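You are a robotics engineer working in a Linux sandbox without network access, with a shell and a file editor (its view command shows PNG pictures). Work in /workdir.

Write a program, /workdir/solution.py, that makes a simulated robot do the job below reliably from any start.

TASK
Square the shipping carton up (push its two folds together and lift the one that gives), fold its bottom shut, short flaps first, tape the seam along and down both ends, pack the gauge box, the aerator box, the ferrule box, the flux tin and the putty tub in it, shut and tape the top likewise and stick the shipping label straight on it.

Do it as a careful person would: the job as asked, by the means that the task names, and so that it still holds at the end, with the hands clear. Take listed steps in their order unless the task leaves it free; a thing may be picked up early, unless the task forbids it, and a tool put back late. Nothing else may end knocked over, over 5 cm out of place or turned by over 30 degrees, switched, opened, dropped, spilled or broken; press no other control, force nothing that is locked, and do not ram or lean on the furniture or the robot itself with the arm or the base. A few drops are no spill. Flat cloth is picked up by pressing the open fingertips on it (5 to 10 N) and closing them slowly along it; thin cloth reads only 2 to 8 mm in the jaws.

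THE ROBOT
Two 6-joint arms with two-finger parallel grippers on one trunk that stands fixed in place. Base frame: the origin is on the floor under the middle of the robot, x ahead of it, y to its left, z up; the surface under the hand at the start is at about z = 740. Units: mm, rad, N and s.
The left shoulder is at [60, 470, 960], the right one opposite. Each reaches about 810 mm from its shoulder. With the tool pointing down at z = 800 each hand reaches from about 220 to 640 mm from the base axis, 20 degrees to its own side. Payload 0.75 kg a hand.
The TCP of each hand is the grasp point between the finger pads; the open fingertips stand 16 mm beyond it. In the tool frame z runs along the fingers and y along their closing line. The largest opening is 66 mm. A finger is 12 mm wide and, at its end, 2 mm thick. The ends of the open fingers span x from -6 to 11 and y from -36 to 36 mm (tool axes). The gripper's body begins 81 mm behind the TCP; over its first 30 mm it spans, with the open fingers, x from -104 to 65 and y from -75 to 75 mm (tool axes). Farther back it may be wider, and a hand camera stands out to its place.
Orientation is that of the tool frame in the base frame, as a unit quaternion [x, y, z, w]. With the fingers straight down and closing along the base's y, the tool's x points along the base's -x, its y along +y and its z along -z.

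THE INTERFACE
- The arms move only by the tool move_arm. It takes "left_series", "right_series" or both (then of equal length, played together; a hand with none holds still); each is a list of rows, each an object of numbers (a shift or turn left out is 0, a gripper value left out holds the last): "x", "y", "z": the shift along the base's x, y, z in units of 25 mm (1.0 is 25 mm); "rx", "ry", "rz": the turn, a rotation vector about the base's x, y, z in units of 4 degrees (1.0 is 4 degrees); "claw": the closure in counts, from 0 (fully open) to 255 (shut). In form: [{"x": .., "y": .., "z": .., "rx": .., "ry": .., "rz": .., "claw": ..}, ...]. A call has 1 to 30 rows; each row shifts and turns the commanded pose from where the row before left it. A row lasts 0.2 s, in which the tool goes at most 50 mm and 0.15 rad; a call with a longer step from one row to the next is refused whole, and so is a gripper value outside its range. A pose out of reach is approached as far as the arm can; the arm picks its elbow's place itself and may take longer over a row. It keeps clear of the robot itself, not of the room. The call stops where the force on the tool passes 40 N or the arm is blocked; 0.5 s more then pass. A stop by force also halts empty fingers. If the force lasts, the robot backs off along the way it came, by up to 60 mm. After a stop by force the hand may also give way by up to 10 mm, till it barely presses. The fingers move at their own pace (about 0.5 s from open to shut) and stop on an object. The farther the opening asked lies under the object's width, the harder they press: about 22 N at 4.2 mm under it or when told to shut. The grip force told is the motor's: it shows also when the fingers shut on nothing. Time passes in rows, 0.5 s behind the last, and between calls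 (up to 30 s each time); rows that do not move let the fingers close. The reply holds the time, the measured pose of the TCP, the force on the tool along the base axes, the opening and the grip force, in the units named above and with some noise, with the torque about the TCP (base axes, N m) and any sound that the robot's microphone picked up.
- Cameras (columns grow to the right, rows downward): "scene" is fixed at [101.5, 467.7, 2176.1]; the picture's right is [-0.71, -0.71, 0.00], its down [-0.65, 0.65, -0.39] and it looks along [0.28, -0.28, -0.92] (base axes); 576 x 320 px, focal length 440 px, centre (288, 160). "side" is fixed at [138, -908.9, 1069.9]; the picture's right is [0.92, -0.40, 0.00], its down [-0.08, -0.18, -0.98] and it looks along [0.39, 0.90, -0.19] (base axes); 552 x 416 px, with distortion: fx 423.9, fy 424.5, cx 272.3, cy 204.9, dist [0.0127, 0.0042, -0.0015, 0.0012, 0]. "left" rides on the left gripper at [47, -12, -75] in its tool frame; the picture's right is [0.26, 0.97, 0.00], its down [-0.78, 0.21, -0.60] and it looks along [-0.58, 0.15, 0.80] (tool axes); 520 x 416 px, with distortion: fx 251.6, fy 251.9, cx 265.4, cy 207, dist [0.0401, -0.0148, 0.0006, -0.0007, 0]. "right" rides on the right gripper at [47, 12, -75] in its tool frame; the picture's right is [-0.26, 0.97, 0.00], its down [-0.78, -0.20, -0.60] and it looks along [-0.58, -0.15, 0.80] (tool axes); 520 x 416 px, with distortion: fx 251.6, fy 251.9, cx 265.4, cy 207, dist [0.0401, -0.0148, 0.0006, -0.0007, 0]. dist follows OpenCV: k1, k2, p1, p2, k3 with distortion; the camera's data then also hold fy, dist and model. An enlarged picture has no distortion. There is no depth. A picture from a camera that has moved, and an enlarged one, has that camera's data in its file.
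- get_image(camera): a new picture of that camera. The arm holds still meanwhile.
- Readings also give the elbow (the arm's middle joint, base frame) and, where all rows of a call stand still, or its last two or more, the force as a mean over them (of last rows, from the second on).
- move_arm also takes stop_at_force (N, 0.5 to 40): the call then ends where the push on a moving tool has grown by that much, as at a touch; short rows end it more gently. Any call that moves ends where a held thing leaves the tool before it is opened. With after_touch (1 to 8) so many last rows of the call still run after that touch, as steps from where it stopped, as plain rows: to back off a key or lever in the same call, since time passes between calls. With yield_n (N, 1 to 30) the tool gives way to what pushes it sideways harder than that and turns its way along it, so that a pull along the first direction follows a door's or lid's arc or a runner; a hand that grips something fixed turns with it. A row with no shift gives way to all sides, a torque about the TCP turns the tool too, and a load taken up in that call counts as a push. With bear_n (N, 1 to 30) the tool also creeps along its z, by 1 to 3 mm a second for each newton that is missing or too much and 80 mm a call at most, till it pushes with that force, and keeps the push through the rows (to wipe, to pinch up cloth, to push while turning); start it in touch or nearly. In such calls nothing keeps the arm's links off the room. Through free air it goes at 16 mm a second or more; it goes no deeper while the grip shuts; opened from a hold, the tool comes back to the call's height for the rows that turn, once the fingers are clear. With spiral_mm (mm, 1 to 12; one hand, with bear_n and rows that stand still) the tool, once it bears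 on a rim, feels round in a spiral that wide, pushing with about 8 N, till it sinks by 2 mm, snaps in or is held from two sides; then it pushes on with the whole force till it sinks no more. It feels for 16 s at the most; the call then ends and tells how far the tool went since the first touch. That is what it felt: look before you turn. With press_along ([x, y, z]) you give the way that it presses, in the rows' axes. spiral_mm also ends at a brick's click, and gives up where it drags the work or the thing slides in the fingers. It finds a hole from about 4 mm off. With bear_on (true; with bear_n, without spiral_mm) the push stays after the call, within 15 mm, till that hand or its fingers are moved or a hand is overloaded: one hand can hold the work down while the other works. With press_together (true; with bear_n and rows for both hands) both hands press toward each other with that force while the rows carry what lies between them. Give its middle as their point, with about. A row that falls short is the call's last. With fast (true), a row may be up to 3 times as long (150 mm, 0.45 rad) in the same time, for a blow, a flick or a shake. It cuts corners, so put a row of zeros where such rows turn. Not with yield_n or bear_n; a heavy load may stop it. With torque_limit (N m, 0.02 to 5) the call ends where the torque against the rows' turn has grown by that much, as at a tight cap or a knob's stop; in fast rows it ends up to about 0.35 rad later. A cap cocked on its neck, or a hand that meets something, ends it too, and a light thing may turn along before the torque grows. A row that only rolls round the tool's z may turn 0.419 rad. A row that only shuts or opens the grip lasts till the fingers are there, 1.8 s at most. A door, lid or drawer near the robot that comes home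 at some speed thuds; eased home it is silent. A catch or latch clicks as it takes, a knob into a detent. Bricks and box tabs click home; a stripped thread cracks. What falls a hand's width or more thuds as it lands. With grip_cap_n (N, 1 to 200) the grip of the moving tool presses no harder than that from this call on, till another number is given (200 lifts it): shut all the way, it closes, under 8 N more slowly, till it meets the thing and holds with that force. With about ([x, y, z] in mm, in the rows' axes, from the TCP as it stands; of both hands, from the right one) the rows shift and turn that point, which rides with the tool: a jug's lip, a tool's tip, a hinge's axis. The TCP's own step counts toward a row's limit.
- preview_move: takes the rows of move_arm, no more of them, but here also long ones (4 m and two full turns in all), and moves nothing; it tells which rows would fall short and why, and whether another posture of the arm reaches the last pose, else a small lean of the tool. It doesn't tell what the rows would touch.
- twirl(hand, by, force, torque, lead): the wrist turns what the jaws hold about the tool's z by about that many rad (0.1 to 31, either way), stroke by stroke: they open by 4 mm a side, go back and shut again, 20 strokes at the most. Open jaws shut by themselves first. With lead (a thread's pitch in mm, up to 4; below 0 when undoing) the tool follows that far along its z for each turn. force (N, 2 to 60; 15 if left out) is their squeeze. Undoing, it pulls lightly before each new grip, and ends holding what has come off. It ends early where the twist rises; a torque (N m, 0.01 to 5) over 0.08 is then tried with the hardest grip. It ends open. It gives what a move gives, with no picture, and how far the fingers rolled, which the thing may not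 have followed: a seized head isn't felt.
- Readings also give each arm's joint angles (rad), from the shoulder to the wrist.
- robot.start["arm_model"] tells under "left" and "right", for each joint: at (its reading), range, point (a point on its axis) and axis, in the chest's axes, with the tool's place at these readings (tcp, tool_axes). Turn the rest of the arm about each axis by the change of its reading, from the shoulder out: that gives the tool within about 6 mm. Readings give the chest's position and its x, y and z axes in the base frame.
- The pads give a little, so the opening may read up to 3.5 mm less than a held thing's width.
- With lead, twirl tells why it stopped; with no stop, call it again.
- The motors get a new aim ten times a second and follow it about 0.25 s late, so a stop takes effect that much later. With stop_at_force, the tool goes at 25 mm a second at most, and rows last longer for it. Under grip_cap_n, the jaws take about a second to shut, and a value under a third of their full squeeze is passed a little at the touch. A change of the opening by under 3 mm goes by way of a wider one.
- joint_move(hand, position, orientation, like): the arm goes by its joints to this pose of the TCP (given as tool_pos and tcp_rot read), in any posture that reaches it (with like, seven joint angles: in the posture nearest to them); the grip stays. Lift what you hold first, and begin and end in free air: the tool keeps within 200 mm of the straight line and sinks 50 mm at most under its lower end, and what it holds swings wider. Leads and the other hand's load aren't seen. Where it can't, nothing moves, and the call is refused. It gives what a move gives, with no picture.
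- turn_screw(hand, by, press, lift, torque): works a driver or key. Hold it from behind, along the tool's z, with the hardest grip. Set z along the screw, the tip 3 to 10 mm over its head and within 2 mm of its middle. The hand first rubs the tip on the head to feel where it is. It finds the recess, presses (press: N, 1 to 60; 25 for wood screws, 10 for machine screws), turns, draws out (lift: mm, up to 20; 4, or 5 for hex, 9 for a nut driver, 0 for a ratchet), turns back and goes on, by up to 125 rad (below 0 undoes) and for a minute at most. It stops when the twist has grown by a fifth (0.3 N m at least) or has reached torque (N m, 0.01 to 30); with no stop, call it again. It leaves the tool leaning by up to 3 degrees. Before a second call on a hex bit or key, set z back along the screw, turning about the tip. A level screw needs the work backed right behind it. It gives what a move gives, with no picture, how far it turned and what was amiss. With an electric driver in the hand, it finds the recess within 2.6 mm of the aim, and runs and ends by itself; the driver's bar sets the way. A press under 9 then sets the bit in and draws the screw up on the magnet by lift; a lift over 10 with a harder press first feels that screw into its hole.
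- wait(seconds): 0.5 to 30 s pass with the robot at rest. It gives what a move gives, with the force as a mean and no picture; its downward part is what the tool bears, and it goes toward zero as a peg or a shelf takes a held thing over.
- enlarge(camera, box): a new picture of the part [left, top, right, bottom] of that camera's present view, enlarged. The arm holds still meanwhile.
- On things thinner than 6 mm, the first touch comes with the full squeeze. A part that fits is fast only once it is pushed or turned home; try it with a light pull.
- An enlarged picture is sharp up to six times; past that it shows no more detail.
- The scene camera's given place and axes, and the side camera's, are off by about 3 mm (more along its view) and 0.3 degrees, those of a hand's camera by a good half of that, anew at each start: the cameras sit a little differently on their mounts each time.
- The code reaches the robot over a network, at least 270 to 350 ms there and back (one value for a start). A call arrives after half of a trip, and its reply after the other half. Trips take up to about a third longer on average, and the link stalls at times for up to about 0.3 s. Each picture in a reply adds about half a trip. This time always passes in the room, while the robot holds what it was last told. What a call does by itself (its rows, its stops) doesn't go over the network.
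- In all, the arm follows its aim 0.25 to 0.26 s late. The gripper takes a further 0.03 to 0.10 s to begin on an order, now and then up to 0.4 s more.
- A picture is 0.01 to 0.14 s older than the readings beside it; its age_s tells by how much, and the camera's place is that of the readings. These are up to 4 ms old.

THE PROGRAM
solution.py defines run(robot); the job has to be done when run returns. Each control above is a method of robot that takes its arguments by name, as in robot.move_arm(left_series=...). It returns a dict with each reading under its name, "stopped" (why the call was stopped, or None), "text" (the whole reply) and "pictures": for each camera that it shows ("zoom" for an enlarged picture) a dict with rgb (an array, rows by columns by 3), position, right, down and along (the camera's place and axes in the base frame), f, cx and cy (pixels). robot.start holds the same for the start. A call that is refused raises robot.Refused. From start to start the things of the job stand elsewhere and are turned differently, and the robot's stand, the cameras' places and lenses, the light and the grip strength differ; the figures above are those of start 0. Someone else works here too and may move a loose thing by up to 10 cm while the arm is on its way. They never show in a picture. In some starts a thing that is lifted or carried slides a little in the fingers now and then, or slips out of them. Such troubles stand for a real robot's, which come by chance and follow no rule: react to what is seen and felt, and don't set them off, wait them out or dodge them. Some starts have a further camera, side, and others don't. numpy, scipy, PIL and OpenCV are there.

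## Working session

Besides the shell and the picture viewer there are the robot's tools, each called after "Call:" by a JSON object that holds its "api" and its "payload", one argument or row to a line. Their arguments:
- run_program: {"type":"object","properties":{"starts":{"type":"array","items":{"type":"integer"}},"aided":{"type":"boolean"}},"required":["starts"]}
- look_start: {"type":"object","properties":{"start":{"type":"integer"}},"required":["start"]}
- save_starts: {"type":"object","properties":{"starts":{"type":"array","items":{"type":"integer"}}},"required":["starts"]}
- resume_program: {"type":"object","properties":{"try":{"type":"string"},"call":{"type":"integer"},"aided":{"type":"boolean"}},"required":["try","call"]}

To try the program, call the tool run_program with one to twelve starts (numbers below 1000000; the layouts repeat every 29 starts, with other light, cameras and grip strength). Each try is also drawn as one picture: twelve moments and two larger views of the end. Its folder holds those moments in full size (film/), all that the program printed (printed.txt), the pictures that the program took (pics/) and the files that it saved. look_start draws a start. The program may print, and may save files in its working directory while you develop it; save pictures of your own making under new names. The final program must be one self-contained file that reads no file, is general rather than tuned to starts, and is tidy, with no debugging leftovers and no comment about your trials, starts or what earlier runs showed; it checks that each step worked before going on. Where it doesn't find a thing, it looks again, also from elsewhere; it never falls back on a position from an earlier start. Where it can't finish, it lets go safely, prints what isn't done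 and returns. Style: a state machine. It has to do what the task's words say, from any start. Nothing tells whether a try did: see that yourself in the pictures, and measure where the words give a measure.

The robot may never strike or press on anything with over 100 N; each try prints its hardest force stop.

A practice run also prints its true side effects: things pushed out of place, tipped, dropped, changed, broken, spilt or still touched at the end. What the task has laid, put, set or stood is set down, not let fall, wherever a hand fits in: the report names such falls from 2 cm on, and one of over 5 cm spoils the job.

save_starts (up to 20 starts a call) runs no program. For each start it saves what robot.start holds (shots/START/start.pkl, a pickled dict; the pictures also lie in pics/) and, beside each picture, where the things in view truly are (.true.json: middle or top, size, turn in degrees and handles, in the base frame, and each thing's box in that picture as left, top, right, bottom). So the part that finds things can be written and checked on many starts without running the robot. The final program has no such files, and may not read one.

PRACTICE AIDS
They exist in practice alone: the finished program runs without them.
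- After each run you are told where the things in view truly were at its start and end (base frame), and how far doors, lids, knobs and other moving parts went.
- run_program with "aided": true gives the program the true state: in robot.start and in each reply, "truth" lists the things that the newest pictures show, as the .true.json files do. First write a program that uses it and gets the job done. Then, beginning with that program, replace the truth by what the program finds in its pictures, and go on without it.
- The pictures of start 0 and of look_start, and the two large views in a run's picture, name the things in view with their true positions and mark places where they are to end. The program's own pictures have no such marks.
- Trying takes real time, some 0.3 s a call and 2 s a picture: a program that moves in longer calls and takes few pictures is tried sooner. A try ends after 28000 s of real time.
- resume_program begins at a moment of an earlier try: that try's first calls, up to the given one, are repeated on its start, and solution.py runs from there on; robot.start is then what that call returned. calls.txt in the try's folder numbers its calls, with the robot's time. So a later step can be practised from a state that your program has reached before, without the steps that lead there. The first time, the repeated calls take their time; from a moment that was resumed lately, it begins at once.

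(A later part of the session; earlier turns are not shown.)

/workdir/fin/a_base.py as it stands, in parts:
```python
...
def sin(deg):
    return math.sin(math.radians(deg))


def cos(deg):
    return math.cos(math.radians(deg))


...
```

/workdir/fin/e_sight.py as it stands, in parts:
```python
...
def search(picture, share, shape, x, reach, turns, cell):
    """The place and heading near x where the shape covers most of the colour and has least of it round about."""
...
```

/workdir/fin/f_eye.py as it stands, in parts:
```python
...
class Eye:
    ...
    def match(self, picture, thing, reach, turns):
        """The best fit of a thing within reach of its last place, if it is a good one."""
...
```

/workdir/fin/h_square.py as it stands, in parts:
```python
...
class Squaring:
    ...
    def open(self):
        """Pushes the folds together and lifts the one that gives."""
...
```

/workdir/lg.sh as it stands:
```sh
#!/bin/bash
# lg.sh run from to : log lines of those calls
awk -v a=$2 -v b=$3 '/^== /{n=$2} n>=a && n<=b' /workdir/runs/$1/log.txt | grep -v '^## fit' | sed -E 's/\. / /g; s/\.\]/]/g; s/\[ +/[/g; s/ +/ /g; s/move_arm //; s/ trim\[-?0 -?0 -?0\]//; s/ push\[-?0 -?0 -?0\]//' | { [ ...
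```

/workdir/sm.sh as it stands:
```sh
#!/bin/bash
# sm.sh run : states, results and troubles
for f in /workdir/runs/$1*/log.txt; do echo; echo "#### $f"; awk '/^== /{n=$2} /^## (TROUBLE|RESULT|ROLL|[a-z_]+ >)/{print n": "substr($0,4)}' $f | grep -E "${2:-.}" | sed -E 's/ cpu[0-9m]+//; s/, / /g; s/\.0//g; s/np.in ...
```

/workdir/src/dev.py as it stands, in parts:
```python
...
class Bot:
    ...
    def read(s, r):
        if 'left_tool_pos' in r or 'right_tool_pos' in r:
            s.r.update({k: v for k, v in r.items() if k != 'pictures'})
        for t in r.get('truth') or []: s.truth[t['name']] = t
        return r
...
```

```bash
cd /workdir; ./sm.sh 069 "TROUBLE|catch|inspect \(|askew" 170 | grep . | sed -E 's/.*runs.069_start([0-9]+).*/#### \1/' | cut -c1-170
```

```text
#### 122
128: RESULT catch True 
326: RESULT inspect ((0.21929824561403508) [(0) (40)]) 
400: RESULT inspect ((1) [(40) (40)]) 
496: TROUBLE pack the fingers missed the ferrule box bb=90 bt=-58 fb=90 ft=-59 lb=90 lw=88 rb=90 [[392 -35 792] 180 90]
702: RESULT inspect ((0.2631578947368421) [(2) (4)]) 
778: RESULT inspect ((1) [(40) (40)]) 
823: RESULT askew 0.40547885598303424 {'name': 'shipping label' 'centre': [384 -125 845] 'size': [76 114 0] 'yaw': -117 'tilt': 0 'foot_top_z': [845 845]}
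#### 134
98: TROUBLE clear the fingers missed the gauge box lw=2 [[465 8 742] -96 0]
193: RESULT catch True 
209: TROUBLE square a move was cut short: stopped in row 19 (right hand): the force on the tool passed its limit at 40 N (the readin lw=47 [[507 37 751] -86 4]
257: TROUBLE square the carton has slipped from under the fingers lw=92 [[495 114 842] -87 57]
329: RESULT catch False 
335: RESULT catch False 
341: RESULT catch False 
347: RESULT catch False 
347: TROUBLE square the carton does not open lw=16 rt=1 [[472 4 742] -90 0]
364: TROUBLE square the carton has slipped from under the fingers ft=1 lw=20 [[484 134 742] -88 0]
596: RESULT inspect ((1) [(40) (40)]) 
888: RESULT inspect ((1) [(40) (40)]) 
932: RESULT askew 06440861716059487 {'name': 'shipping label' 'centre': [386 -126 845] 'size': [76 114 0] 'yaw': -118 'tilt': 0 'foot_top_z': [844 845]}
#### 142
144: RESULT catch True 
340: RESULT inspect ((1) [(40) (40)]) 
612: RESULT inspect ((1) [(40) (40)]) 
655: RESULT askew 0.23613197921874018 {'name': 'shipping label' 'centre': [371 -133 845] 'size': [76 114 0] 'yaw': -118 'tilt': 0 'foot_top_z': [844 845]}
#### 145
122: TROUBLE slide a move was cut short: stopped in row 4 (left hand): the force on the tool passed its limit at 40 N (the readings lw=2 [[386 121 742] -83 0]
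161: RESULT catch True 
353: RESULT inspect ((1) [(40) (40)]) 
620: RESULT inspect ((1) [(40) (40)]) 
663: RESULT askew 0.34756079924971317 {'name': 'shipping label' 'centre': [380 -120 845] 'size': [76 114 0] 'yaw': -118 'tilt': 0 'foot_top_z': [845 845]}
#### 146
158: RESULT catch True 
176: TROUBLE square the carton does not open lw=11 [[497 -27 742] -90 0]
194: TROUBLE square the carton does not open lw=15 [[502 -11 742] -90 0]
387: RESULT inspect ((0.9736842105263158) [(40) (40)]) 
689: RESULT inspect ((1) [(40) (40)]) 
732: RESULT askew 0.37867722651046165 {'name': 'shipping label' 'centre': [382 -132 845] 'size': [76 114 0] 'yaw': -117 'tilt': 0 'foot_top_z': [844 845]}
#### 149
161: RESULT catch True 
262: RESULT catch True 
467: RESULT inspect ((1) [(40) (40)]) 
471: TROUBLE turn the right arm has no good way to do the next move bb=91 fb=91 ft=1 lb=96 lw=90 rb=97 [[342 -126 876] -35 90]
477: TROUBLE turn the right arm has no good way to do the next move bb=91 fb=91 ft=1 lb=96 lw=90 rb=97 [[342 -126 876] -35 90]
482: TROUBLE turn the right arm has no good way to do the next move bb=91 fb=91 ft=1 lb=96 lw=90 rb=97 [[342 -126 876] -35 90]
487: TROUBLE turn the right arm has no good way to do the next move bb=91 fb=91 ft=1 lb=96 lw=90 rb=97 [[342 -126 876] -35 90]
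492: TROUBLE turn the right arm has no good way to do the next move bb=91 fb=91 ft=1 lb=96 lw=90 rb=97 [[342 -126 876] -35 90]
497: TROUBLE turn the right arm has no good way to do the next move bb=91 fb=91 ft=1 lb=96 lw=90 rb=97 [[342 -126 876] -35 90]
#### 150
155: TROUBLE slide a move was cut short: stopped in row 5 (left hand): the force on the tool passed its limit at 40 N (the readings lw=2 [[399 -8 742] -80 0]
194: RESULT catch True 
386: RESULT inspect ((1) [(40) (40)]) 
663: RESULT inspect ((1) [(40) (40)]) 
707: RESULT askew -0.10607327280696666 {'name': 'shipping label' 'centre': [380 -131 845] 'size': [76 114 0] 'yaw': -118 'tilt': 0 'foot_top_z': [844 845]}
#### 153
171: RESULT catch True 
370: RESULT inspect ((1) [(40) (40)]) 
376: TROUBLE turn the right arm has no good way to do the next move bb=91 fb=91 ft=1 lb=96 lt=1 lw=90 rb=99 [[314 -136 876] -34 90]
386: TROUBLE turn the right arm has no good way to do the next move bb=91 fb=91 ft=1 lb=96 lt=1 lw=90 rb=99 [[314 -136 876] -34 90]
395: TROUBLE turn the right arm has no good way to do the next move bb=91 fb=91 ft=1 lb=96 lt=1 lw=90 rb=99 [[314 -136 876] -34 90]
405: TROUBLE turn the right arm has no good way to do the next move bb=91 fb=91 ft=1 lb=96 lt=1 lw=90 rb=99 [[314 -136 876] -34 90]
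414: TROUBLE turn the right arm has no good way to do the next move bb=91 fb=91 ft=1 lb=96 lt=1 lw=90 rb=99 [[314 -136 876] -34 90]
423: TROUBLE turn the right arm has no good way to do the next move bb=91 fb=91 ft=1 lb=96 lt=1 lw=90 rb=99 [[314 -136 876] -34 90]
#### 154
182: RESULT catch True 
370: RESULT inspect ((1) [(40) (40)]) 
641: RESULT inspect ((1) [(2) (40)]) 
714: RESULT inspect ((1) [(40) (40)]) 
757: RESULT askew -0.27498650694329996 {'name': 'shipping label' 'centre': [392 -135 845] 'size': [76 114 0] 'yaw': -116 'tilt': 0 'foot_top_z': [844 845]}
#### 155
184: RESULT catch True 
389: RESULT inspect ((1) [(40) (40)]) 
670: RESULT inspect ((1) [(40) (40)]) 
711: RESULT askew -0.31738298438826007 {'name': 'shipping label' 'centre': [382 -124 845] 'size': [76 114 0] 'yaw': -117 'tilt': 0 'foot_top_z': [844 845]}
#### 156
129: TROUBLE clear the fingers missed the flux tin lw=2 [[459 -45 742] -119 0]
191: RESULT catch True 
365: TROUBLE stow_gun a move was cut short: stopped in row 1 (right hand): the held thing left the tool; the commanded pose is now the bb=90 bt=1 fb=90 lb=92 lw=88 rb=92 
402: RESULT inspect ((1) [(40) (40)]) 
677: RESULT inspect ((1) [(40) (40)]) 
718: RESULT askew -02134417409349254 {'name': 'shipping label' 'centre': [378 -122 845] 'size': [76 114 0] 'yaw': -118 'tilt': 0 'foot_top_z': [844 845]}
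#### 157
169: RESULT catch True 
270: TROUBLE clear a move was cut short: stopped in row 5 (left hand): the held thing left the tool; the commanded pose is now the lw=2 [[486 203 742] -90 0]
302: TROUBLE clear the fingers missed the gauge box lw=2 [[486 203 742] -90 0]
554: TROUBLE clear the items do not stay where they are put lw=2 [[486 204 742] -90 0]
805: TROUBLE clear the items do not stay where they are put lw=2 [[486 203 742] -90 0]
1058: TROUBLE clear the items do not stay where they are put lw=2 [[487 203 742] -90 0]
1124: TROUBLE clear a move was cut short: stopped in row 5 (left hand): the held thing left the tool; the commanded pose is now the lw=2 [[487 203 742] -90 0]
1159: TROUBLE clear the fingers missed the gauge box lw=2 [[489 200 742] -90 0]
1413: TROUBLE clear the items do not stay where they are put lw=2 [[490 200 742] -90 0]
1679: TROUBLE clear the items do not stay where they are put lw=2 [[497 195 742] -90 0]
```

```bash
cd /workdir; ./lg.sh 069_start157 169 194 | cut -c1-250 | sed -E 's/ w[0-9.]+//g'; ./lg.sh 069_start146 158 178 | cut -c1-250 | sed -E 's/ w[0-9.]+//g'
```

```text
169 14 rl t337.9 | l p[478 90 742] miss[-5 -4 0] r1 trim[1 2 -2] F[-4 8 19] push[0 -3 -14] | r p[483 -286 846] miss[-2 -6 -8] r1 trim[0 1 8] F[-0 -9 -0] push[-0 9 -2] |## SPAN 385.7 58 |## RESULT catch True 
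170 16 rl t342.0 | l p[478 90 742] miss[-5 -4 0] r0 trim[1 2 -2] F[1 4 18] push[0 -2 -14] | r p[476 -182 911] miss[3 -12 -5] r1 trim[0 1 8] F[-8 -7 2] push[-0 5 -3]
171 wait t352.9
172 16 rl t357.1 | l p[478 90 742] miss[-5 -4 0] r0 trim[1 2 -2] F[-1 4 9] push[0 -0 -4] | r p[483 -309 807] miss[-2 -1 -3] r1 trim[0 1 8] F[-0 1 2]
173 6 rl t359.1 | l p[473 91 827] miss[-0 -5 5] r1 trim[1 2 -2] F[1 -0 -5] | r p[484 -338 897] miss[-2 -1 -3] r0 trim[0 1 8] F[0 0 -4] |## square > square cpu1m164 07:52 [477, -27, -89, 20] lw=26 [[478.0, -29.0, 742.0], -89.0, 0]
174 wait t360.4 |## MARK square@174
175 enlarge scene |## spot carton True [478.5 -30 -88.8 25.2] true [478.0, -29.0, 742.0] -89.0 lw=26 
176 14 r t364.7 | r p[490 -325 877] miss[-0 -1 4] r1 F[-0 0 2]
177 1 l t365.8 | l p[471 98 832] miss[0 1 1] r0 F[8 -6 -4]
178 enlarge scene
179 4 lr t368.1 | l p[471 102 759] miss[2 -1 -2] r0 F[-7 2 4] | r p[489 -326 825] miss[-2 2 5] r1 F[2 -0 4]
180 2 lr t369.3 | l p[476 101 759] miss[-3 1 -2] r0 trim[1 -0 -1] F[-6 3 3] | r p[488 -324 826] miss[-1 1 4] r1 trim[-1 2 3] F[7 -1 -4]
181 2 r t370.5 | r p[487 -324 831] miss[-0 0 -1] r1 trim[-2 2 6] F[6 -1 -5]
182 7 l t372.7 | l p[474 104 742] miss[-1 -4 0] r1 trim[1 -0 -1] F[-12 9 23] push[0 0 -14]
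183 7 r t375.0 | r p[484 -288 798] miss[2 -2 -2] r1 trim[-2 2 6] F[-4 -2 3]
184 3 r t377.4 | r p[484 -287 797] miss[2 -3 -1] r1 trim[-2 2 6] F[-7 -1 2]
185 18 rl t382.1 | l p[482 107 741] miss[-9 -6 1] r1 trim[1 -0 -1] F[-4 9 20] push[0 -3 -14] | r p[483 -221 873] miss[2 -6 -5] r1 trim[-2 2 6] F[-2 -12 2] push[-0 9 -3]
186 18 rl t387.1 | l p[483 108 742] miss[-10 -7 0] r1 trim[1 -0 -1] F[-4 7 18] push[0 -2 -14] | r p[489 -152 893] miss[-5 17 6] r2 trim[-2 2 6] F[-3 -15 24] push[-0 6 -20]
187 19 rl t391.8 | l p[475 138 940] miss[-2 -1 2] r0 trim[1 -0 -1] F[-1 -0 -5] | r p[489 -103 896] miss[-6 6 -1] r1 trim[-2 2 6] F[-5 -10 19] push[-0 3 -16]
188 13 r t395.3 | r p[479 -22 833] miss[2 11 19] r3 trim[-2 2 6] F[-10 -11 2] push[-0 0 -10]
189 wait t408.1
190 18 r t412.5 | r p[485 -182 972] miss[-0 -1 -2] r1 trim[-2 2 6] F[0 0 -5] |## square > square cpu1m164 07:53 [479, -30, -89, 87] lw=24 [[486.0, 204.0, 742.0], -90.0, 0]
191 wait t413.8 |## MARK square@191
192 enlarge scene |## spot carton False [478.5 -30 -88.8 87 ] true [486.0, 204.0, 742.0] -90.0 lw=24 
193 10 l t417.7 | l p[521 173 1142] miss[0 0 -0] r0 F[8 -4 1]
194 joint_move t419.5 | l p[576 311 1118] miss[-55 -137 24] r40 F[7 -2 -1]

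158 14 rl t336.6 | l p[483 96 741] miss[-8 -7 1] r1 trim[-1 0 -1] F[1 6 16] push[0 -3 -14] | r p[482 -287 839] miss[-0 -5 -0] r1 trim[-0 1 -2] F[1 -10 -0] push[-0 9 -2] |## SPAN 390.5 58 |## RESULT catch True 
159 16 rl t340.7 | l p[483 96 741] miss[-8 -7 1] r1 trim[-1 0 -1] F[1 8 19] push[0 -2 -14] | r p[479 -179 911] miss[1 -9 -4] r2 trim[-0 1 -2] F[-6 -7 6] push[-0 5 -3]
160 wait t351.6
161 16 rl t355.8 | l p[481 94 742] miss[-6 -5 0] r1 trim[-1 0 -1] F[4 1 5] push[0 -0 -4] | r p[484 -309 801] miss[-2 5 3] r1 trim[-0 1 -2] F[2 -1 3]
162 6 rl t357.9 | l p[471 92 827] miss[4 -2 5] r1 trim[-1 0 -1] F[-0 1 -4] | r p[484 -337 890] miss[-2 3 4] r1 trim[-0 1 -2] F[-1 -1 -5] |## square > square cpu1m168 07:52 [478, -21, -89, 20] lw=21 [[488.0, -33.0, 742.0], -89.0, 0]
163 wait t359.4 |## MARK square@163
164 enlarge scene |## spot carton True [485.8 -29.1 -89.6 21.6] true [488.0, -33.0, 742.0] -89.0 lw=21 
165 14 r t363.9 | r p[489 -313 879] miss[0 -1 1] r0 F[1 0 3]
166 1 l t365.0 | l p[488 112 833] miss[-3 -4 -2] r1 F[-4 2 -2]
167 enlarge scene
168 4 lr t367.4 | l p[485 102 760] miss[-2 1 -3] r0 F[-7 4 3] | r p[491 -323 828] miss[-0 1 2] r0 F[3 1 3]
169 2 lr t368.7 | l p[485 102 759] miss[-2 1 -2] r1 trim[-2 0 -2] F[2 -1 3] | r p[490 -323 828] miss[-0 1 2] r0 trim[-0 0 1] F[2 0 -0]
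170 7 l t371.1 | l p[482 104 741] miss[0 -2 1] r1 trim[-2 0 -2] F[-10 7 21] push[0 0 -14]
171 7 r t373.5 | r p[490 -290 797] miss[1 1 -1] r0 trim[-0 0 1] F[1 -1 3]
172 3 r t375.5 | r p[490 -290 797] miss[1 0 -1] r1 trim[-0 0 1] F[-3 0 -0] | !! stopped in row 3 (right hand): the held thing left the tool; the commanded pose is now the measured one
173 1 lr t376.7 | l p[482 104 741] miss[-0 -2 1] r1 trim[-2 0 -2] F[3 -0 15] push[0 0 -14] | r p[489 -290 797] miss[1 1 0] r0 trim[-0 0 1] F[-2 -2 -2]
174 17 rl t381.5 | l p[487 109 741] miss[-4 -7 1] r1 trim[-2 0 -2] F[-6 10 17] push[0 -3 -14] | r p[491 -224 871] miss[-2 -3 -4] r1 trim[-0 0 1] F[-2 -10 0] push[-0 9 -3]
175 19 rl t386.8 | l p[493 117 741] miss[-10 -15 1] r1 trim[-2 0 -2] F[2 8 19] push[0 -2 -14] | r p[504 -170 873] miss[-15 37 26] r4 trim[-0 0 1] F[-8 -23 13] push[-0 6 -20]
176 19 r t391.5 | r p[492 -298 879] miss[-2 -0 -0] r0 trim[-0 0 1] F[-1 0 -4] |## TROUBLE square the carton does not open lw=11 [[497.0, -27.0, 742.0], -90.0, 0]
177 get_image side
178 enlarge side |## lw=11 [[497.0, -27.0, 742.0], -90.0, 0]
```

```bash
cd /workdir; cat > t68.py <<'EOF'
import re,glob,sys,numpy as np
V=lambda s:np.array(s.split(),float)
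for d in sorted(glob.glob('runs/'+sys.argv[1]+'*')):
    L=open(d+'/log.txt').read().split('\n'); last={}; on=0; out=''
    for l in L:
        if l.startswith('== '): n=int(l.split()[1])
        if l.startswith('## MARK'): st=l.split()[2]
        if l.startswith('## spot carton True'): x=V(re.search(r'\[(.*?)\]',l)[1]); u=np.array([np.cos(np.radians(x[2])),np.sin(np.radians(x[2])),0])
        m=re.match(r'   ([lr]) p\[(.*?)\] miss\[(.*?)\].*F\[(.*?)\] push\[(.*?)\] w(\S+)',l)
        if m and st.startswith('square'):
            last[m[1]]=[V(m[i]) for i in (2,3,4,5)]
            if m[1]=='r':
                p,ms,F,pu=last['r']; lp=last['l'][0] if 'l' in last else p
                if round(pu[2])==-20: out=f"{d[-3:]} {n} x3={x[3]:.0f} Lrel={(lp[:2]-x[:2])@u[:2]:.0f} Lmiss={last['l'][1]@u:.0f} d={(p-lp)@u:.0f} z={p[2]-740:.0f} miss {ms@u:.0f},{ms[2]:.0f} F {F@u:.0f},{F[2]:.0f}"; p0=p
                elif out and round(pu[2]) in(-16,-10): out+=f" | {(p-p0)@u:.0f} z={p[2]-740:.0f} miss {ms@u:.0f},{ms[2]:.0f} F {F@u:.0f},{F[2]:.0f}"
        if out and (l.startswith('## square >') or l.startswith('## TROUBLE')):
            t=re.search(r'lw=(\d+).*\[\[(\S+), (\S+),',l); print(out,'=> lw',t[1],'slid',round((np.array([float(t[2]),float(t[3])])-x[:2])@u[:2])); out=''
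EOF
python3 t68.py 068; python3 t68.py 069
```

```text
114 202 x3=23 Lrel=-133 Lmiss=2 d=242 z=158 miss 4,1 F 10,21 | -36 z=156 miss 3,-0 F 8,17 | -114 z=112 miss -4,0 F 12,13 => lw 88 slid 2
115 219 x3=18 Lrel=-136 Lmiss=4 d=252 z=152 miss -3,7 F 17,23 | -42 z=155 miss 2,1 F 9,19 | -124 z=110 miss -1,2 F 14,11 => lw 94 slid 0
118 168 x3=26 Lrel=-133 Lmiss=2 d=261 z=153 miss -15,6 F 19,24 | -44 z=156 miss -8,-0 F 9,20 | -139 z=113 miss 1,-1 F 9,14 => lw 88 slid 17
119 200 x3=22 Lrel=-134 Lmiss=3 d=250 z=155 miss -2,3 F 18,22 | -43 z=157 miss 2,-2 F 9,18 | -124 z=112 miss -2,-0 F 14,12 => lw 88 slid -3
123 161 x3=22 Lrel=-133 Lmiss=2 d=238 z=159 miss 8,0 F 7,21 | -37 z=155 miss 8,0 F 5,17 | -106 z=113 miss -9,-0 F 9,14 => lw 87 slid -4
133 191 x3=22 Lrel=-133 Lmiss=2 d=248 z=154 miss -1,5 F 16,21 | -42 z=156 miss 3,-1 F 8,18 | -123 z=111 miss -3,1 F 13,12 => lw 91 slid -12
134 201 x3=24 Lrel=-134 Lmiss=3 d=274 z=143 miss -26,16 F 23,20 => lw 12 slid -4
134 217 x3=16 Lrel=-134 Lmiss=3 d=268 z=181 miss -21,-22 F 1,2 => lw 72 slid -26
134 232 x3=18 Lrel=-134 Lmiss=3 d=254 z=152 miss -7,7 F 16,24 | -43 z=156 miss -1,-0 F 9,18 | -128 z=111 miss -2,1 F 12,10 => lw 88 slid -11
136 179 x3=21 Lrel=-134 Lmiss=4 d=255 z=155 miss -7,4 F 12,24 | -38 z=158 miss -7,-3 F 12,24 | -106 z=113 miss -25,-0 F -9,1 | -123 z=114 miss -8,-1 F 11,13 => lw 86 slid -10
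140 247 x3=20 Lrel=-134 Lmiss=3 d=250 z=155 miss -3,4 F 10,21 | -38 z=157 miss -2,-2 F 9,20 | -101 z=111 miss -26,1 F -7,-1 | -120 z=113 miss -7,-1 F 9,9 => lw 94 slid -11
141 170 x3=21 Lrel=-132 Lmiss=1 d=253 z=152 miss -8,7 F 16,23 | -47 z=156 miss 1,-0 F 9,20 | -103 z=111 miss -28,2 F -10,-0 | -124 z=111 miss -8,1 F 12,9 => lw 94 slid -7
142 170 x3=22 Lrel=-135 Lmiss=4 d=248 z=156 miss -0,3 F 12,22 | -38 z=158 miss 1,-2 F 8,20 | -96 z=113 miss -27,-1 F -9,2 | -115 z=114 miss -8,-1 F 10,14 => lw 88 slid -1
122 145 x3=25 Lrel=-138 Lmiss=7 d=237 z=158 miss 4,1 F 9,20 | -38 z=155 miss 5,0 F 5,16 | -102 z=112 miss -17,0 F 6,12 => lw 91 slid -15
134 209 x3=23 Lrel=-147 Lmiss=16 d=301 z=134 miss -52,25 F 3,1 => lw 47 slid -31
134 256 x3=20 Lrel=-141 Lmiss=11 d=268 z=147 miss -24,12 F 20,20 | -44 z=128 miss -18,27 F 6,5 => lw 92 slid -121
134 362 x3=18 Lrel=-144 Lmiss=13 d=260 z=145 miss -14,14 F 15,17 | -26 z=137 miss -26,19 F -1,-2 | -52 z=129 miss -0,27 F -7,-3 => lw 20 slid -133
134 413 x3=19 Lrel=-142 Lmiss=11 d=260 z=151 miss -15,8 F 18,23 | -46 z=155 miss -7,1 F 8,17 | -135 z=111 miss -3,1 F 11,12 => lw 89 slid -20
142 160 x3=22 Lrel=-135 Lmiss=4 d=241 z=157 miss 1,2 F 8,24 | -42 z=155 miss 6,0 F 3,16 | -80 z=114 miss -42,-2 F -9,-2 | -112 z=114 miss -10,-2 F 11,11 => lw 94 slid -7
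145 178 x3=22 Lrel=-140 Lmiss=9 d=235 z=160 miss 7,-1 F 8,20 | -38 z=156 miss 8,-0 F -3,16 | -111 z=114 miss -6,-2 F 12,12 => lw 88 slid -24
146 175 x3=22 Lrel=-146 Lmiss=15 d=287 z=133 miss -37,26 F 23,13 => lw 11 slid -2
146 193 x3=12 Lrel=-138 Lmiss=7 d=274 z=146 miss -31,13 F 23,23 => lw 15 slid -11
146 209 x3=16 Lrel=-140 Lmiss=8 d=253 z=153 miss -8,5 F 12,22 | -41 z=157 miss -5,-1 F 9,20 | -100 z=111 miss -32,2 F -9,0 | -122 z=113 miss -10,-1 F 12,8 => lw 94 slid -11
149 177 x3=22 Lrel=-135 Lmiss=4 d=266 z=150 miss -24,9 F 20,22 | -47 z=132 miss -15,23 F -1,-5 | -139 z=105 miss -9,7 F 0,2 => lw 2 slid -211
149 278 x3=26 Lrel=-140 Lmiss=8 d=238 z=159 miss 8,-0 F 6,22 | -38 z=156 miss 8,-1 F 3,18 | -109 z=113 miss -5,-1 F 9,13 => lw 89 slid -9
150 210 x3=25 Lrel=-137 Lmiss=6 d=243 z=156 miss 2,3 F 8,20 | -40 z=154 miss 4,1 F 6,17 | -114 z=110 miss -8,2 F 13,11 => lw 90 slid -9
153 188 x3=27 Lrel=-137 Lmiss=6 d=247 z=153 miss -7,6 F 13,24 | -37 z=155 miss -7,1 F 9,21 | -127 z=111 miss -3,2 F 12,14 => lw 86 slid -14
154 198 x3=25 Lrel=-138 Lmiss=7 d=244 z=154 miss 2,5 F 7,21 | -40 z=154 miss 4,2 F 5,18 | -90 z=110 miss -32,3 F -9,0 | -112 z=111 miss -10,2 F 11,7 => lw 94 slid -11
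155 200 x3=23 Lrel=-146 Lmiss=15 d=249 z=154 miss -2,5 F 11,23 | -38 z=156 miss -1,-0 F 11,21 | -100 z=110 miss -25,2 F -10,2 | -116 z=111 miss -10,1 F 13,9 => lw 94 slid -24
156 206 x3=23 Lrel=-139 Lmiss=8 d=257 z=151 miss -13,8 F 19,23 | -47 z=154 miss -5,2 F 9,17 | -137 z=112 miss 0,0 F 10,12 => lw 86 slid -24
157 186 x3=25 Lrel=-138 Lmiss=7 d=260 z=153 miss -17,6 F 15,24 | -49 z=156 miss -6,-1 F 10,19 | -130 z=93 miss -11,19 F 11,2 => lw 24 slid -234
```

```bash
cd /workdir; grep "spot carton" runs/069_start134/log.txt | sed -n 1,26p | cut -c1-130 | sed -E 's/ +/ /g' | uniq; ./lg.sh 069_start134 205 209 | cut -c1-330 | sed -E 's/ w[0-9.]+//g'; grep -h "spot carton True" runs/06[89]*/log.txt | grep -E "lw=(1|2|3)[0-9] " | sed -E 's/.*True \[(.*)\] true.*lw=([0-9]+).*/\1 \2/' | awk '{printf "%s/%s ", $4,$5}'
```

```text
## spot carton True [461. 4.9 -96.3 2.1] true [465.0, 8.0, 742.0] -96.0 lw=2 
## spot carton True [460.7 4.8 -96.3 2.1] true [465.0, 8.0, 742.0] -96.0 lw=2 
## spot carton True [460.9 4.9 -96.3 2.2] true [465.0, 8.0, 742.0] -96.0 lw=2 
## spot carton True [460.9 4.9 -96.3 2.3] true [465.0, 8.0, 742.0] -96.0 lw=2 
## spot carton True [460.9 4.9 -96.3 2.4] true [465.0, 8.0, 742.0] -96.0 lw=2 
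## spot carton True [460.9 4.9 -96.3 2.5] true [465.0, 8.0, 742.0] -96.0 lw=2 
## spot carton True [480.9 -10.2 -90.5 2.5] true [485.0, -7.0, 742.0] -90.0 lw=2 
## spot carton True [481.1 -10.3 -90.5 2.6] true [485.0, -7.0, 742.0] -90.0 lw=2 
## spot carton True [487.6 6.3 -89.6 22.8] true [492.0, 10.0, 742.0] -90.0 lw=22 
## spot carton True [498.6 46.7 -85.9 23.1] true [503.0, 50.0, 742.0] -86.0 lw=22 
## spot carton True [498.8 46.4 -85.9 22.7] true [503.0, 50.0, 742.0] -86.0 lw=22 
## spot carton True [498.7 46.4 -85.8 22.5] true [503.0, 50.0, 742.0] -86.0 lw=22 
## spot carton True [485.6 -7.5 -88.7 20.2] true [490.0, -4.0, 742.0] -89.0 lw=19 
## spot carton True [485.6 -7.4 -88.7 20. ] true [490.0, -4.0, 742.0] -89.0 lw=19 
## spot carton False [485.6 -7.4 -88.7 87. ] true [493.0, 160.0, 755.0] -88.0 fb=1 ft=1 lw=23 
## spot carton True [489.5 171.1 -88.9 25. ] true [493.0, 160.0, 755.0] -88.0 fb=1 ft=1 lw=23 
## spot carton True [489.4 172.9 -87.9 -0.7] true [493.0, 160.0, 755.0] -88.0 fb=1 ft=1 lw=23 
## spot carton True [484.6 158.1 -86.5 9.3] true [488.0, 162.0, 742.0] -86.0 bt=-1 ft=1 lt=-1 lw=8 
## spot carton True [478.4 -11.2 -89.4 9.2] true [482.0, -8.0, 742.0] -89.0 bt=-1 ft=1 lt=-1 lw=8 rt=1 
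## spot carton True [478.5 -11.2 -89.4 9.2] true [482.0, -8.0, 742.0] -89.0 bt=-1 ft=1 lt=-1 lw=8 rt=1 
## spot carton True [467.5 0.9 -90.4 17.5] true [472.0, 4.0, 742.0] -90.0 lw=16 
## spot carton True [479.9 129.9 -88.2 21.6] true [484.0, 134.0, 742.0] -88.0 lw=20 
## spot carton True [479.9 130. -88.2 21.6] true [484.0, 134.0, 742.0] -88.0 lw=20 

205 7 l t434.5 | l p[479 140 738] miss[5 -3 4] r1 trim[-0 1 -2] F[-18 9 25] push[0 0 -14]
206 7 r t436.8 | r p[494 -252 794] miss[-2 -2 3] r0 F[-6 -1 3]
207 3 r t438.8 | r p[494 -251 794] miss[-2 -3 3] r0 F[-5 -1 3]
208 18 rl t443.3 | l p[490 146 738] miss[-6 -9 4] r1 trim[-0 1 -2] F[-4 7 17] push[0 -3 -14] | r p[492 -185 869] miss[0 -5 -1] r1 F[-2 -11 -0] push[-0 9 -3]
209 19 rl t447.9 | l p[495 153 739] miss[-11 -16 3] r2 trim[-0 1 -2] F[0 3 2] push[0 -2 -14] | r p[517 -148 874] miss[-26 52 25] r4 F[7 -3 1] push[-0 6 -20] | !! stopped in row 19 (right hand): the force on the tool passed its limit at 40 N (the readings are from after the stop); the commanded pose is now the measured
23.3/22 19.2/22 19.4/22 19.3/22 18.4/21 18.3/21 26.2/22 22.4/22 22.5/21 23.9/24 23.8/24 24./24 22.8/22 22.4/22 24.3/23 15.5/12 17.6/15 21.4/22 21.5/22 21.4/22 21.5/22 20.2/20 20.2/20 20.9/21 21.9/22 25.2/25 22.8/22 23.1/22 22.7/22 22.5/22 20.2/19 20./19 25./23 -0.7/23 17.5/16 21.6/20 21.6/20 21.6/20 18.6/18 18.6/18 22./22 22.2/21 21.6/21 12.5/11 16.1/15 22.1/22 26.5/26 24.8/24 27.4/26 25.4/24 22.6/22 23.4/22 25.2/26 26./24 24.6/24 
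```

```bash
cd /workdir; ./sm.sh 069 "ROLL" 250 | grep -v "ROLL 1[4-9][0-9]" | grep . | sed -E 's/.*runs.069_start([0-9]+).*/\1/; s/ROLL //' | cut -c1-135
```

```text
122
278: -122 1 -46 r
287: -120 0 -43 ; -118 -2 -31 r; -118 1 -10 r; -111 6 9 ; -106 1 14 ; -86 -1 14 ; -66 -4 13 r; -45 0 13 ; -22 1 13 
298: 23 -2 11 ; 62 -3 9 SNAP; 107 1 8 ; 142 -7 -9 ; 139 2 -7 ; 125 2 -8 ; 125 1 -21 ; 124 -1 -34 
352: -121 0 -45 r
361: -119 -2 -43 ; -119 0 -29 r; -120 3 -7 r; -114 3 7 ; -107 3 13 r; -89 -2 13 ; -67 -3 12 rr; -47 -1 12 r; -23 1 11 r
371: 23 -2 10 rr; 61 -2 8 rr; 108 0 7 rr; 143 -2 -5 r; 138 -1 -8 ; 124 0 -8 r; 122 1 -23 ; 121 2 -35 r
654: -125 -2 -47 r
663: -122 -3 -44 ; -121 4 -24 ; -121 -2 -13 ; -111 6 9 ; -111 -1 11 ; -91 0 12 ; -71 -2 12 ; -46 -2 11 ; -26 -1 11 SNAP
674: 21 0 10 ; 64 -1 7 ; 107 0 6 ; 142 -5 -5 ; 138 -1 -11 ; 124 3 -9 ; 121 -2 -22 ; 120 0 -35 
730: -121 1 -46 r
739: -119 -1 -43 ; -117 -1 -31 r; -117 1 -8 r; -110 7 9 ; -104 3 12 r; -90 -3 11 r; -68 -2 11 r; -46 -2 10 r; -22 0 10 r
750: 22 -2 10 rrr; 62 -1 7 rr; 106 1 7 rr; 139 -8 -8 ; 137 2 -9 ; 120 2 -10 r; 119 2 -23 ; 119 1 -37 r
134
549: -125 1 -49 r
558: -123 -2 -42 ; -122 -1 -30 r; -122 2 -8 r; -117 5 6 ; -108 1 13 ; -90 -2 13 r; -66 0 12 r; -46 -2 12 r; -24 0 12 r
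569: 23 -2 11 rr; 62 -2 9 rr; 106 1 8 rr; 129 -2 7 r; 144 -4 -8 ; 128 2 -9 r; 125 0 -20 r; 125 0 -34 r
841: -121 1 -47 r
850: -117 -1 -42 ; -114 -2 -33 r; -114 3 -8 r; -101 8 9 ; -104 0 12 ; -89 -2 12 r; -69 -3 12 r; -44 1 12 ; -23 -2 11 r
861: 24 -2 10 rr; 64 1 8 rr; 104 -1 6 rr; 133 0 4 r; 142 -6 -10 ; 128 2 -11 r; 127 1 -24 ; 127 0 -39 r
142
293: -120 0 -47 
302: -116 -2 -43 r; -116 -1 -30 r; -116 4 -3 r; -110 3 5 ; -105 1 12 r; -89 -1 11 r; -67 -3 11 r; -46 -1 11 r; -24 1 11 r
312: 21 -1 10 rr; 69 -2 6 rr; 106 -2 5 rr; 127 0 3 r; 142 -2 -9 ; 119 0 -7 r; 118 1 -21 ; 118 1 -35 r
564: -116 1 -49 
573: -111 0 -40 r; -111 1 -30 r; -111 0 -11 r; -106 3 6 ; -104 1 15 ; -91 -2 15 r; -70 -2 14 r; -47 -1 14 r; -23 0 13 r
584: 22 -2 12 rr; 69 -3 8 r; 105 -1 7 rr; 129 1 5 r; 141 -3 -6 ; 123 4 -5 r; 120 -1 -18 ; 119 0 -31 rSNAPr
145
304: -123 1 -49 
313: -119 -1 -42 r; -119 0 -30 r; -118 4 -8 r; -114 4 7 ; -111 1 15 r; -91 -2 15 r; -69 -1 15 r; -45 -2 14 r; -24 -1 14 r
324: 20 -2 13 rr; 65 -2 8 rr; 109 0 6 rr; 130 -1 5 r; 142 -3 -7 ; 121 0 -7 r; 120 1 -21 ; 119 0 -33 r
572: -120 0 -47 r
581: -120 -2 -42 ; -120 -2 -29 r; -120 0 -10 r; -114 4 9 ; -106 4 15 ; -89 -1 15 r; -67 -1 15 r; -46 -2 15 r; -23 2 15 rr
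592: 22 -3 15 rr; 64 0 11 rr; 105 -1 9 r; 136 -1 5 r; 140 -3 -7 ; 120 0 -6 r; 120 0 -21 ; 120 -1 -35 rSNAPr
146
338: -124 1 -43 r
347: -123 -1 -42 ; -123 -2 -31 r; -122 -1 -11 r; -116 5 11 ; -116 0 12 ; -88 1 13 r; -68 0 13 r; -46 -1 13 r; -23 -2 13 r
357: 15 0 12 rr; 67 1 11 rr; 106 -2 10 rr; 133 -2 7 r; 144 -3 -8 ; 126 -1 -9 r; 124 0 -22 ; 124 0 -36 r
640: -128 1 -44 r
649: -127 0 -43 ; -127 -1 -30 r; -127 1 -11 r; -114 8 11 ; -109 -1 11 ; -91 -1 11 r; -70 -2 11 r; -46 -1 11 r; -24 -1 11 rr
661: 21 -2 12 r; 63 0 10 rr; 106 1 9 rr; 140 -9 -7 ; 137 1 -8 ; 121 4 -7 r; 118 -1 -22 ; 118 0 -34 r
149
418: -123 1 -46 r
427: -122 -4 -45 ; -121 1 -27 r; -121 0 -10 r; -112 5 12 ; -114 -3 9 ; -114 -4 9 r; -64 5 13 r; -47 -1 13 r; -24 -2 13 rr
438: 21 3 11 rr; 66 -1 10 rr; 104 -1 8 rr; 129 0 6 r; 147 -3 -10 ; 127 -1 -10 r; 126 0 -28 r; 125 0 -42 
150
336: -125 0 -45 r
345: -124 0 -43 ; -124 -1 -30 r; -123 1 -10 r; -113 6 10 r; -104 2 12 ; -87 -1 12 r; -66 -2 12 r; -44 -2 12 r; -24 0 11 r
357: 22 -2 11 rr; 60 -1 9 rr; 109 2 8 rr; 127 -1 6 r; 144 -4 -13 ; 129 1 -11 r; 126 -1 -23 ; 126 -1 -38 r
614: -126 2 -45 r
623: -124 -1 -43 ; -123 1 -28 r; -123 1 -10 r; -115 5 7 ; -105 1 12 ; -88 -1 11 r; -67 -1 11 r; -46 -3 11 r; -23 0 10 r
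634: 22 -1 10 rr; 62 -1 9 rr; 105 3 8 rr; 139 -8 -7 ; 138 0 -7 ; 124 3 -7 r; 122 0 -21 r; 122 0 -34 r
153
321: -124 1 -42 r
330: -122 0 -41 ; -121 -1 -30 r; -121 0 -11 r; -111 6 11 ; -106 2 14 ; -89 -1 13 r; -67 -1 13 r; -45 -2 13 r; -25 -1 12 r
341: 20 0 11 rr; 66 1 10 rr; 104 0 8 rr; 146 -9 -10 r; 137 1 -13 ; 122 1 -11 r; 119 0 -23 r; 118 0 -39 
154
323: -117 2 -49 r
332: -114 -2 -42 ; -115 0 -29 r; -114 0 -11 r; -106 5 8 ; -101 3 13 r; -88 -2 13 r; -66 -1 13 r; -46 -2 13 r; -23 0 13 r
342: 19 -1 12 rr; 66 -2 11 rr; 104 -4 5 rr; 132 -1 4 r; 144 0 -7 ; 125 0 -9 r; 125 0 -22 ; 125 0 -36 r
594: -118 2 -48 
603: -115 -1 -41 rSNAPr; -115 -1 -29 r; -114 1 -11 r; -109 5 10 ; -109 -3 9 ; -109 -6 8 r; -101 -8 8 ; -24 10 12 r; -18 3 13 r
613: 27 -1 10 rr; 65 -1 7 rr; 106 -1 5 rr; 130 -1 2 r; 138 1 -1 ; 108 -2 1 ; 101 3 -3 r; 96 7 -5 
667: -115 1 -46 r
676: -115 -2 -40 ; -114 -1 -29 r; -114 0 -12 r; -102 7 9 r; -98 1 12 ; -89 -2 12 r; -68 -2 12 r; -46 -1 12 r; -23 0 11 r
686: 24 -1 11 rrr; 63 -1 5 r; 107 0 4 rr; 130 -3 2 r; 142 -1 -8 ; 123 1 -8 r; 121 0 -24 ; 120 0 -35 r
155
341: -126 -1 -47 r
350: -124 -3 -44 ; -124 0 -31 r; -124 1 -10 r; -113 7 12 r; -104 3 14 ; -88 -2 14 r; -67 -2 14 r; -47 -2 14 r; -24 1 13 r
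361: 23 0 13 rr; 63 -2 11 r; 106 -1 8 rr; 142 -2 1 r; 138 -6 -12 ; 121 3 -10 r; 120 1 -23 r; 119 0 -37 
622: -126 1 -45 r
631: -124 0 -43 ; -123 -2 -32 r; -122 2 -9 r; -115 5 8 ; -106 2 14 r; -89 -1 14 r; -69 -2 14 r; -45 -1 14 r; -24 2 14 r
641: 21 -1 14 rr; 62 -3 11 r; 105 2 10 rrr; 143 -5 -4 ; 136 -1 -9 ; 121 4 -9 r; 120 -1 -23 r; 120 0 -36 SNAPr
156
334: -121 -1 -45 r
343: -117 -1 -42 ; -116 1 -27 r; -115 -1 -13 r; -109 6 8 r; -104 3 14 ; -88 -2 14 r; -66 -2 14 r; -45 -1 14 r; -25 0 14 r
354: 23 -1 13 rr; 64 -1 10 rr; 108 -2 7 rr; 130 -1 6 r; 145 -3 -7 ; 125 -1 -8 r; 125 1 -22 ; 124 0 -35 r
628: -122 2 -47 r
637: -120 -2 -42 ; -117 -3 -31 r; -116 4 -11 r; -104 8 11 r; -105 0 11 ; -88 -3 11 r; -67 -3 11 r; -47 -1 11 r; -24 -1 11 r
649: 19 -2 11 rr; 67 1 8 rrr; 104 -1 7 rr; 144 -6 -7 ; 136 0 -10 ; 120 1 -10 r; 120 1 -23 ; 120 1 -37 rSNAPr
157
```

```bash
cd /workdir; ./sm.sh 069_start122 "held_gun|tape >|fold >" 200; ./lg.sh 069_start122 266 290 | cut -c1-200;  ./lg.sh 069_start122 645 663 | cut -c1-200
```

```text
#### /workdir/runs/069_start122/log.txt
245: fold > take_gun 07:56 [374 -64 -26 87 80 85 54 54] bb=54 fb=54 ft=1 lb=91 lw=88 rb=99 [[340 -137 876] -24 90]
263: RESULT held_gun (([141 34 132.]) ([-0 -1 0.])) 
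266: RESULT held_gun (([140 33 133.]) ([ 0 -1 0.])) 
274: RESULT held_gun (([140 35 134.]) ([-0 -1 0.])) 
303: tape > stow_gun 07:59 [376 -59 -24 88 80 86 53 54] bb=90 fb=90 ft=2 lb=92 lw=88 rb=99 [[342 -137 876] -24 90]
305: RESULT held_gun (([123 50 150.]) ([-3 -8 4.])) 
339: RESULT held_gun (([140 34 133.]) ([-0 -1 0.])) 
342: RESULT held_gun (([141 34 133.]) ([-0 -1 0.])) 
349: RESULT held_gun (([125 34 151.]) ([ 0 -8 0.])) 
376: tape > stow_gun 08:03 [378 -59 -24 87 90 91 74 79] bb=90 fb=90 ft=4 lb=92 lw=88 rb=99 [[344 -139 876] -23 90]
378: RESULT held_gun (([125 50 149.]) ([-3 -8 5.])) 
621: fold > take_gun 08:15 [403 -95 -28 92 80 85 54 54] bb=90 bt=49 fb=90 ft=49 lb=90 lt=96 lw=88 rb=90 rt=89 [[363 -171 792] 152 90]
637: RESULT held_gun (([146 34 124.]) ([-0 2 -0.])) 
640: RESULT held_gun (([146 34 124.]) ([-0 2 -0.])) 
650: RESULT held_gun (([146 35 126.]) ([0 2 1.])) 
679: tape > stow_gun 08:19 [399 -92 -28 92 80 85 48 49] bb=90 bt=49 fb=90 ft=49 lb=90 lt=96 lw=88 rb=90 rt=89 [[364 -171 792] 152 90]
681: RESULT held_gun (([126 46 152.]) ([-2 -7 4.])) 
715: RESULT held_gun (([141 34 131.]) ([ 1 -0 0.])) 
718: RESULT held_gun (([141 34 131.]) ([-0 -0 0.])) 
727: RESULT held_gun (([127 32 152.]) ([ 1 -7 0.])) 
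755: tape > stow_gun 08:22 [399 -92 -28 92 90 89 48 49] bb=90 bt=90 fb=90 ft=90 lb=90 lt=96 lw=88 rb=90 rt=90 [[365 -170 792] 153 90]
757: RESULT held_gun (([124 50 151.]) ([-4 -8 3.])) 

266 enlarge right |## RESULT held_gun (array([140., 33., 133]), array([0., -1., 0])) 
267 25 l t630.6 | l p[315 -29 1036] miss[-1 0 -1] r0 F[-2 10 -2] w0.0
268 3 l t632.4 | l p[315 -31 1036] miss[-1 2 -1] r0 F[-2 7 -2] w66.0
269 enlarge scene
270 1 l t634.0 | l p[307 -26 1004] miss[-2 -0 -0] r0 F[1 -2 2] w66.0
271 14 l t637.6 | l p[302 -25 934] miss[3 -2 0] r1 F[-1 4 19] push[0 0 -14] w65.1
272 30 r t644.7 | r p[478 -142 1007] miss[3 -3 3] r1 F[-10 -6 -11] w21.9
273 11 r t647.7 | r p[519 -125 965] miss[3 -2 9] r1 F[11 9 1] w21.9
274 enlarge right |## RESULT held_gun (array([140., 35., 134]), array([-0., -1., 0])) 
275 9 r t651.3 | r p[514 -125 888] miss[-0 4 -4] r1 F[-12 -4 -8] w21.9
276 2 r t652.5 | r p[515 -124 887] miss[-2 3 -4] r1 trim[-0 3 -3] F[-9 -4 -6] w21.9
277 2 r t653.7 | r p[511 -120 883] miss[2 -1 1] r1 trim[-2 5 -5] F[3 2 0] w21.9
278 6 r t655.7 | r p[488 -108 881] miss[5 -3 3] r3 trim[-2 5 -5] F[17 2 -3] push[-4 2 0] w22.1 | !! heard: rip |## ROLL -122 1 -46 r
279 2 r t656.9 | r p[485 -108 885] miss[3 -1 3] r2 trim[-2 4 -3] F[17 3 -3] push[-3 1 0] w22.3
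280 3 r t658.3 | r p[484 -110 897] miss[4 0 3] r3 trim[-2 4 -1] F[8 -2 -9] push[-3 1 0] w22.4 | !! heard: rip
281 5 r t660.1 | r p[484 -107 918] miss[3 -3 -0] r3 trim[-2 5 1] F[9 -2 -8] push[-3 1 0] w22.4 | !! heard: rip
282 5 r t661.9 | r p[480 -99 937] miss[10 -12 -3] r2 trim[-2 5 1] F[12 6 1] push[-3 1 0] w22.4
283 4 r t663.5 | r p[474 -102 942] miss[13 -7 -1] r2 trim[-4 0 -2] F[11 6 2] push[-2 1 -1] w21.8
284 6 r t665.5 | r p[455 -95 942] miss[15 -6 -2] r2 trim[-4 -0 -2] F[8 5 5] push[-2 1 -5] w21.5
285 6 r t667.5 | r p[435 -90 941] miss[14 -2 -1] r2 trim[-4 0 -2] F[7 4 7] push[-2 1 -7] w21.5 | !! heard: rip
286 8 r t670.0 | r p[417 -78 941] miss[5 -2 -1] r2 trim[6 -1 -2] F[8 4 6] push[-2 1 -7] w21.5
287 7 r t672.2 | r p[397 -68 940] miss[2 -2 -1] r2 trim[9 -3 -2] F[6 6 7] push[-2 1 -7] w21.5 |## ROLL -120 0 -43 ; -118 -2 -31 r; -118 1 -10 r; -111 6 9 ; -106 1 14 ; -86 -1 14 ; -66 -4 13 r; -45 0 1
288 16 l t676.2 | l p[389 6 949] miss[1 1 -1] r0 F[-6 5 0] w0.1
289 2 l t677.4 | l p[391 5 950] miss[-1 2 -2] r1 trim[1 1 -1] F[-3 2 3] w0.1
290 7 l t679.6 | l p[387 9 927] miss[3 -2 1] r1 trim[1 1 -1] F[-6 8 23] push[0 0 -16] w0.1

645 2 l t1506.3 | l p[329 -53 917] miss[-0 -2 4] r1 trim[-0 -2 6] F[-0 5 -3] w66.1
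646 2 l t1507.5 | l p[329 -55 920] miss[0 -0 1] r1 trim[-0 -4 9] F[-2 6 -1] w66.1
647 14 l t1511.1 | l p[325 -54 849] miss[4 -2 2] r1 trim[-0 -4 9] F[-1 4 19] push[0 0 -14] w64.9
648 30 r t1518.2 | r p[527 -171 951] miss[-0 -5 0] r1 F[-8 -5 -7] w21.8
649 5 r t1520.0 | r p[539 -164 890] miss[-0 -5 0] r0 F[1 1 0] w21.8
650 enlarge right |## RESULT held_gun (array([146., 35., 126]), array([0., 2., 1])) 
651 8 r t1523.6 | r p[532 -160 802] miss[-1 -3 -1] r0 F[-10 -4 -5] w21.8
652 2 r t1524.8 | r p[531 -157 802] miss[1 -6 -1] r1 trim[-1 -2 -1] F[4 3 -1] w21.8
653 2 r t1526.0 | r p[530 -162 797] miss[2 -0 3] r1 trim[-0 -7 -2] F[6 3 -3] w21.8
654 6 r t1528.0 | r p[508 -152 798] miss[4 -0 4] r2 trim[-0 -7 -2] F[14 0 -6] push[-4 2 0] w22.1 | !! heard: rip |## ROLL -125 -2 -47 r
655 2 r t1529.2 | r p[505 -152 800] miss[4 1 4] r3 trim[0 -6 1] F[9 -0 -9] push[-3 2 0] w21.9
656 3 r t1530.6 | r p[508 -146 821] miss[1 -5 -4] r2 trim[1 -4 4] F[13 1 -6] push[-3 2 0] w21.9
657 5 r t1532.4 | r p[505 -151 832] miss[4 0 3] r3 trim[0 -6 1] F[15 2 -5] push[-3 2 0] w22.2
658 5 r t1534.2 | r p[500 -140 853] miss[12 -13 -3] r3 trim[1 -5 3] F[11 4 -2] push[-3 1 0] w22.1
659 4 r t1535.8 | r p[496 -145 855] miss[9 -4 2] r2 trim[-1 -9 1] F[10 4 -2] push[-2 1 -1] w22.0
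660 6 r t1537.8 | r p[479 -136 856] miss[10 -5 0] r2 trim[-1 -8 1] F[8 2 2] push[-2 1 -5] w22.0
661 6 r t1539.9 | r p[460 -127 856] miss[9 -3 0] r2 trim[-1 -8 1] F[8 2 4] push[-2 1 -7] w22.0
662 8 r t1542.3 | r p[438 -115 856] miss[4 -1 1] r2 trim[6 -10 1] F[8 4 5] push[-2 1 -7] w22.0
663 7 r t1544.5 | r p[421 -105 855] miss[-0 1 1] r2 trim[9 -10 1] F[6 5 6] push[-2 1 -7] w22.0 | !! heard: snap |## ROLL -122 -3 -44 ; -121 4 -24 ; -121 -2 -13 ; -111 6 9 ; -111 -1 11 ; -91 0 12 ; -71
```

```bash
cd /workdir; for d in runs/06[89]_*; do echo -n "${d: -12}: "; grep -E "RESULT held_gun|MARK take_gun|MARK stow|RESULT inspect" $d/log.txt | sed -E 's/.*MARK take.*/ | /; s/.*MARK stow.*/ > /; s/.*held_gun.*array\(\[ *(-?[0-9]+)\., *(-?[0-9]+)\., *(-?[0-9]+)\.\]\)\).*/\2,\3 /; s/.*inspect \(np.float64\(([0-9]\.[0-9]).*/[\1]/' | tr -d '\n'; echo; done
```

```text
068_start114:  | 1,1 1,0 -1,0  > -1,3 [1.0] | -1,1 -1,1 -3,1  > -6,3 [1.0]
068_start115:  | -10,0 -10,0 -10,0  > -9,3 [1.0] | -10,0 -11,0 -10,-0  > -11,3 [1.0]
068_start118:  | 0,0 1,1 1,1  > 1,3 [1.0] | -1,1 -0,1 -2,1  > -5,4 [1.0]
068_start119:  | -1,0 -2,0 -2,1  > -1,4 [1.0] | -2,0 -2,0 -4,1  > -7,4 [1.0]
068_start122: 
068_start123:  | -8,1 -7,1 -6,0  > -7,4 [1.0] | -9,1 -9,1 -11,-0  > -9,3 [1.0]
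068_start133:  | -6,0 -6,0 -7,1  > -11,3 [1.0] | -4,1 -4,1 -9,1  > -13,4 [1.0]
068_start134:  | -1,0 -1,0 -12,-0  > -8,4 [1.0]
068_start136:  | -4,-0 -4,-0 -3,0  > -2,4 [1.0] | -2,0 -2,0 -2,1  > -6,3 [1.0]
068_start140:  | -10,1 -9,1 -10,1  > -10,3 [1.0] | -9,0 -10,1 -9,1  > -8,6 [1.0]
068_start141:  | -11,0 -11,-0 -9,-0  > -11,2 [1.0] | -9,0 -9,0 -8,0  > -10,3 [1.0]
068_start142:  | -7,0 -7,0 -6,1  > -9,4 [1.0] | -7,0 -7,0 -10,1  > -12,5 [1.0] | -7,0 -7,1 -10,0  > -9,6 [1.0] | -8,0 -8,0 -11,0  > -10,6 [1.0] | -8,0 -8,0 -11,-0  > -10,4 [1.0] | -7,0 -8,0 -6,1  > -9,7 [1.0]
069_start122:  | -1,0 -1,0 -1,0  > -8,4 [0.2] | -1,0 -1,0 -8,0  > -8,5 [1.0] | 2,-0 2,-0 2,1  > -7,4 [0.2] | -0,0 -0,0 -7,0  > -8,3 [1.0]
069_start134:  | -8,0 -8,1 -6,0  > -6,4 [1.0] | -6,0 -6,0 -7,2  > -13,3 [1.0]
069_start142:  | -8,0 -9,1 -11,-0  > -10,5 [1.0] | -8,0 -7,0 -6,1  > -8,7 [1.0]
069_start145:  | -7,0 -7,0 -7,0  > -4,4 [1.0] | -9,-0 -9,-0 -12,1  > -14,5 [1.0]
069_start146:  | -11,1 -11,1 -10,1  > -10,3 [0.9] | -10,1 -10,1 -12,1  > -11,3 [1.0]
069_start149:  | -8,1 -8,1 -9,0  > -11,2 [1.0]
069_start150:  | -0,0 -0,0 -1,1  > 1,3 [1.0] | -0,1 -1,0 -3,1  > -6,2 [1.0]
069_start153:  | -0,0 1,1 1,1  > -1,4 [1.0]
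069_start154:  | -10,0 -10,0 -12,0  > -13,3 [1.0] | -10,0 -10,0 -12,0  > -12,6 [1.0] | -11,0 -11,0 -9,0  > -10,2 [1.0]
069_start155:  | 0,1 -0,1 -1,1  > 1,7 [1.0] | -2,1 -2,1 -4,1  > -7,4 [1.0]
069_start156:  | -10,0 -10,0 -10,2  > -11,4  > -10,0 -10,0 [1.0] | -8,0 -8,0 -11,-0  > -11,4 [1.0]
069_start157: 
```

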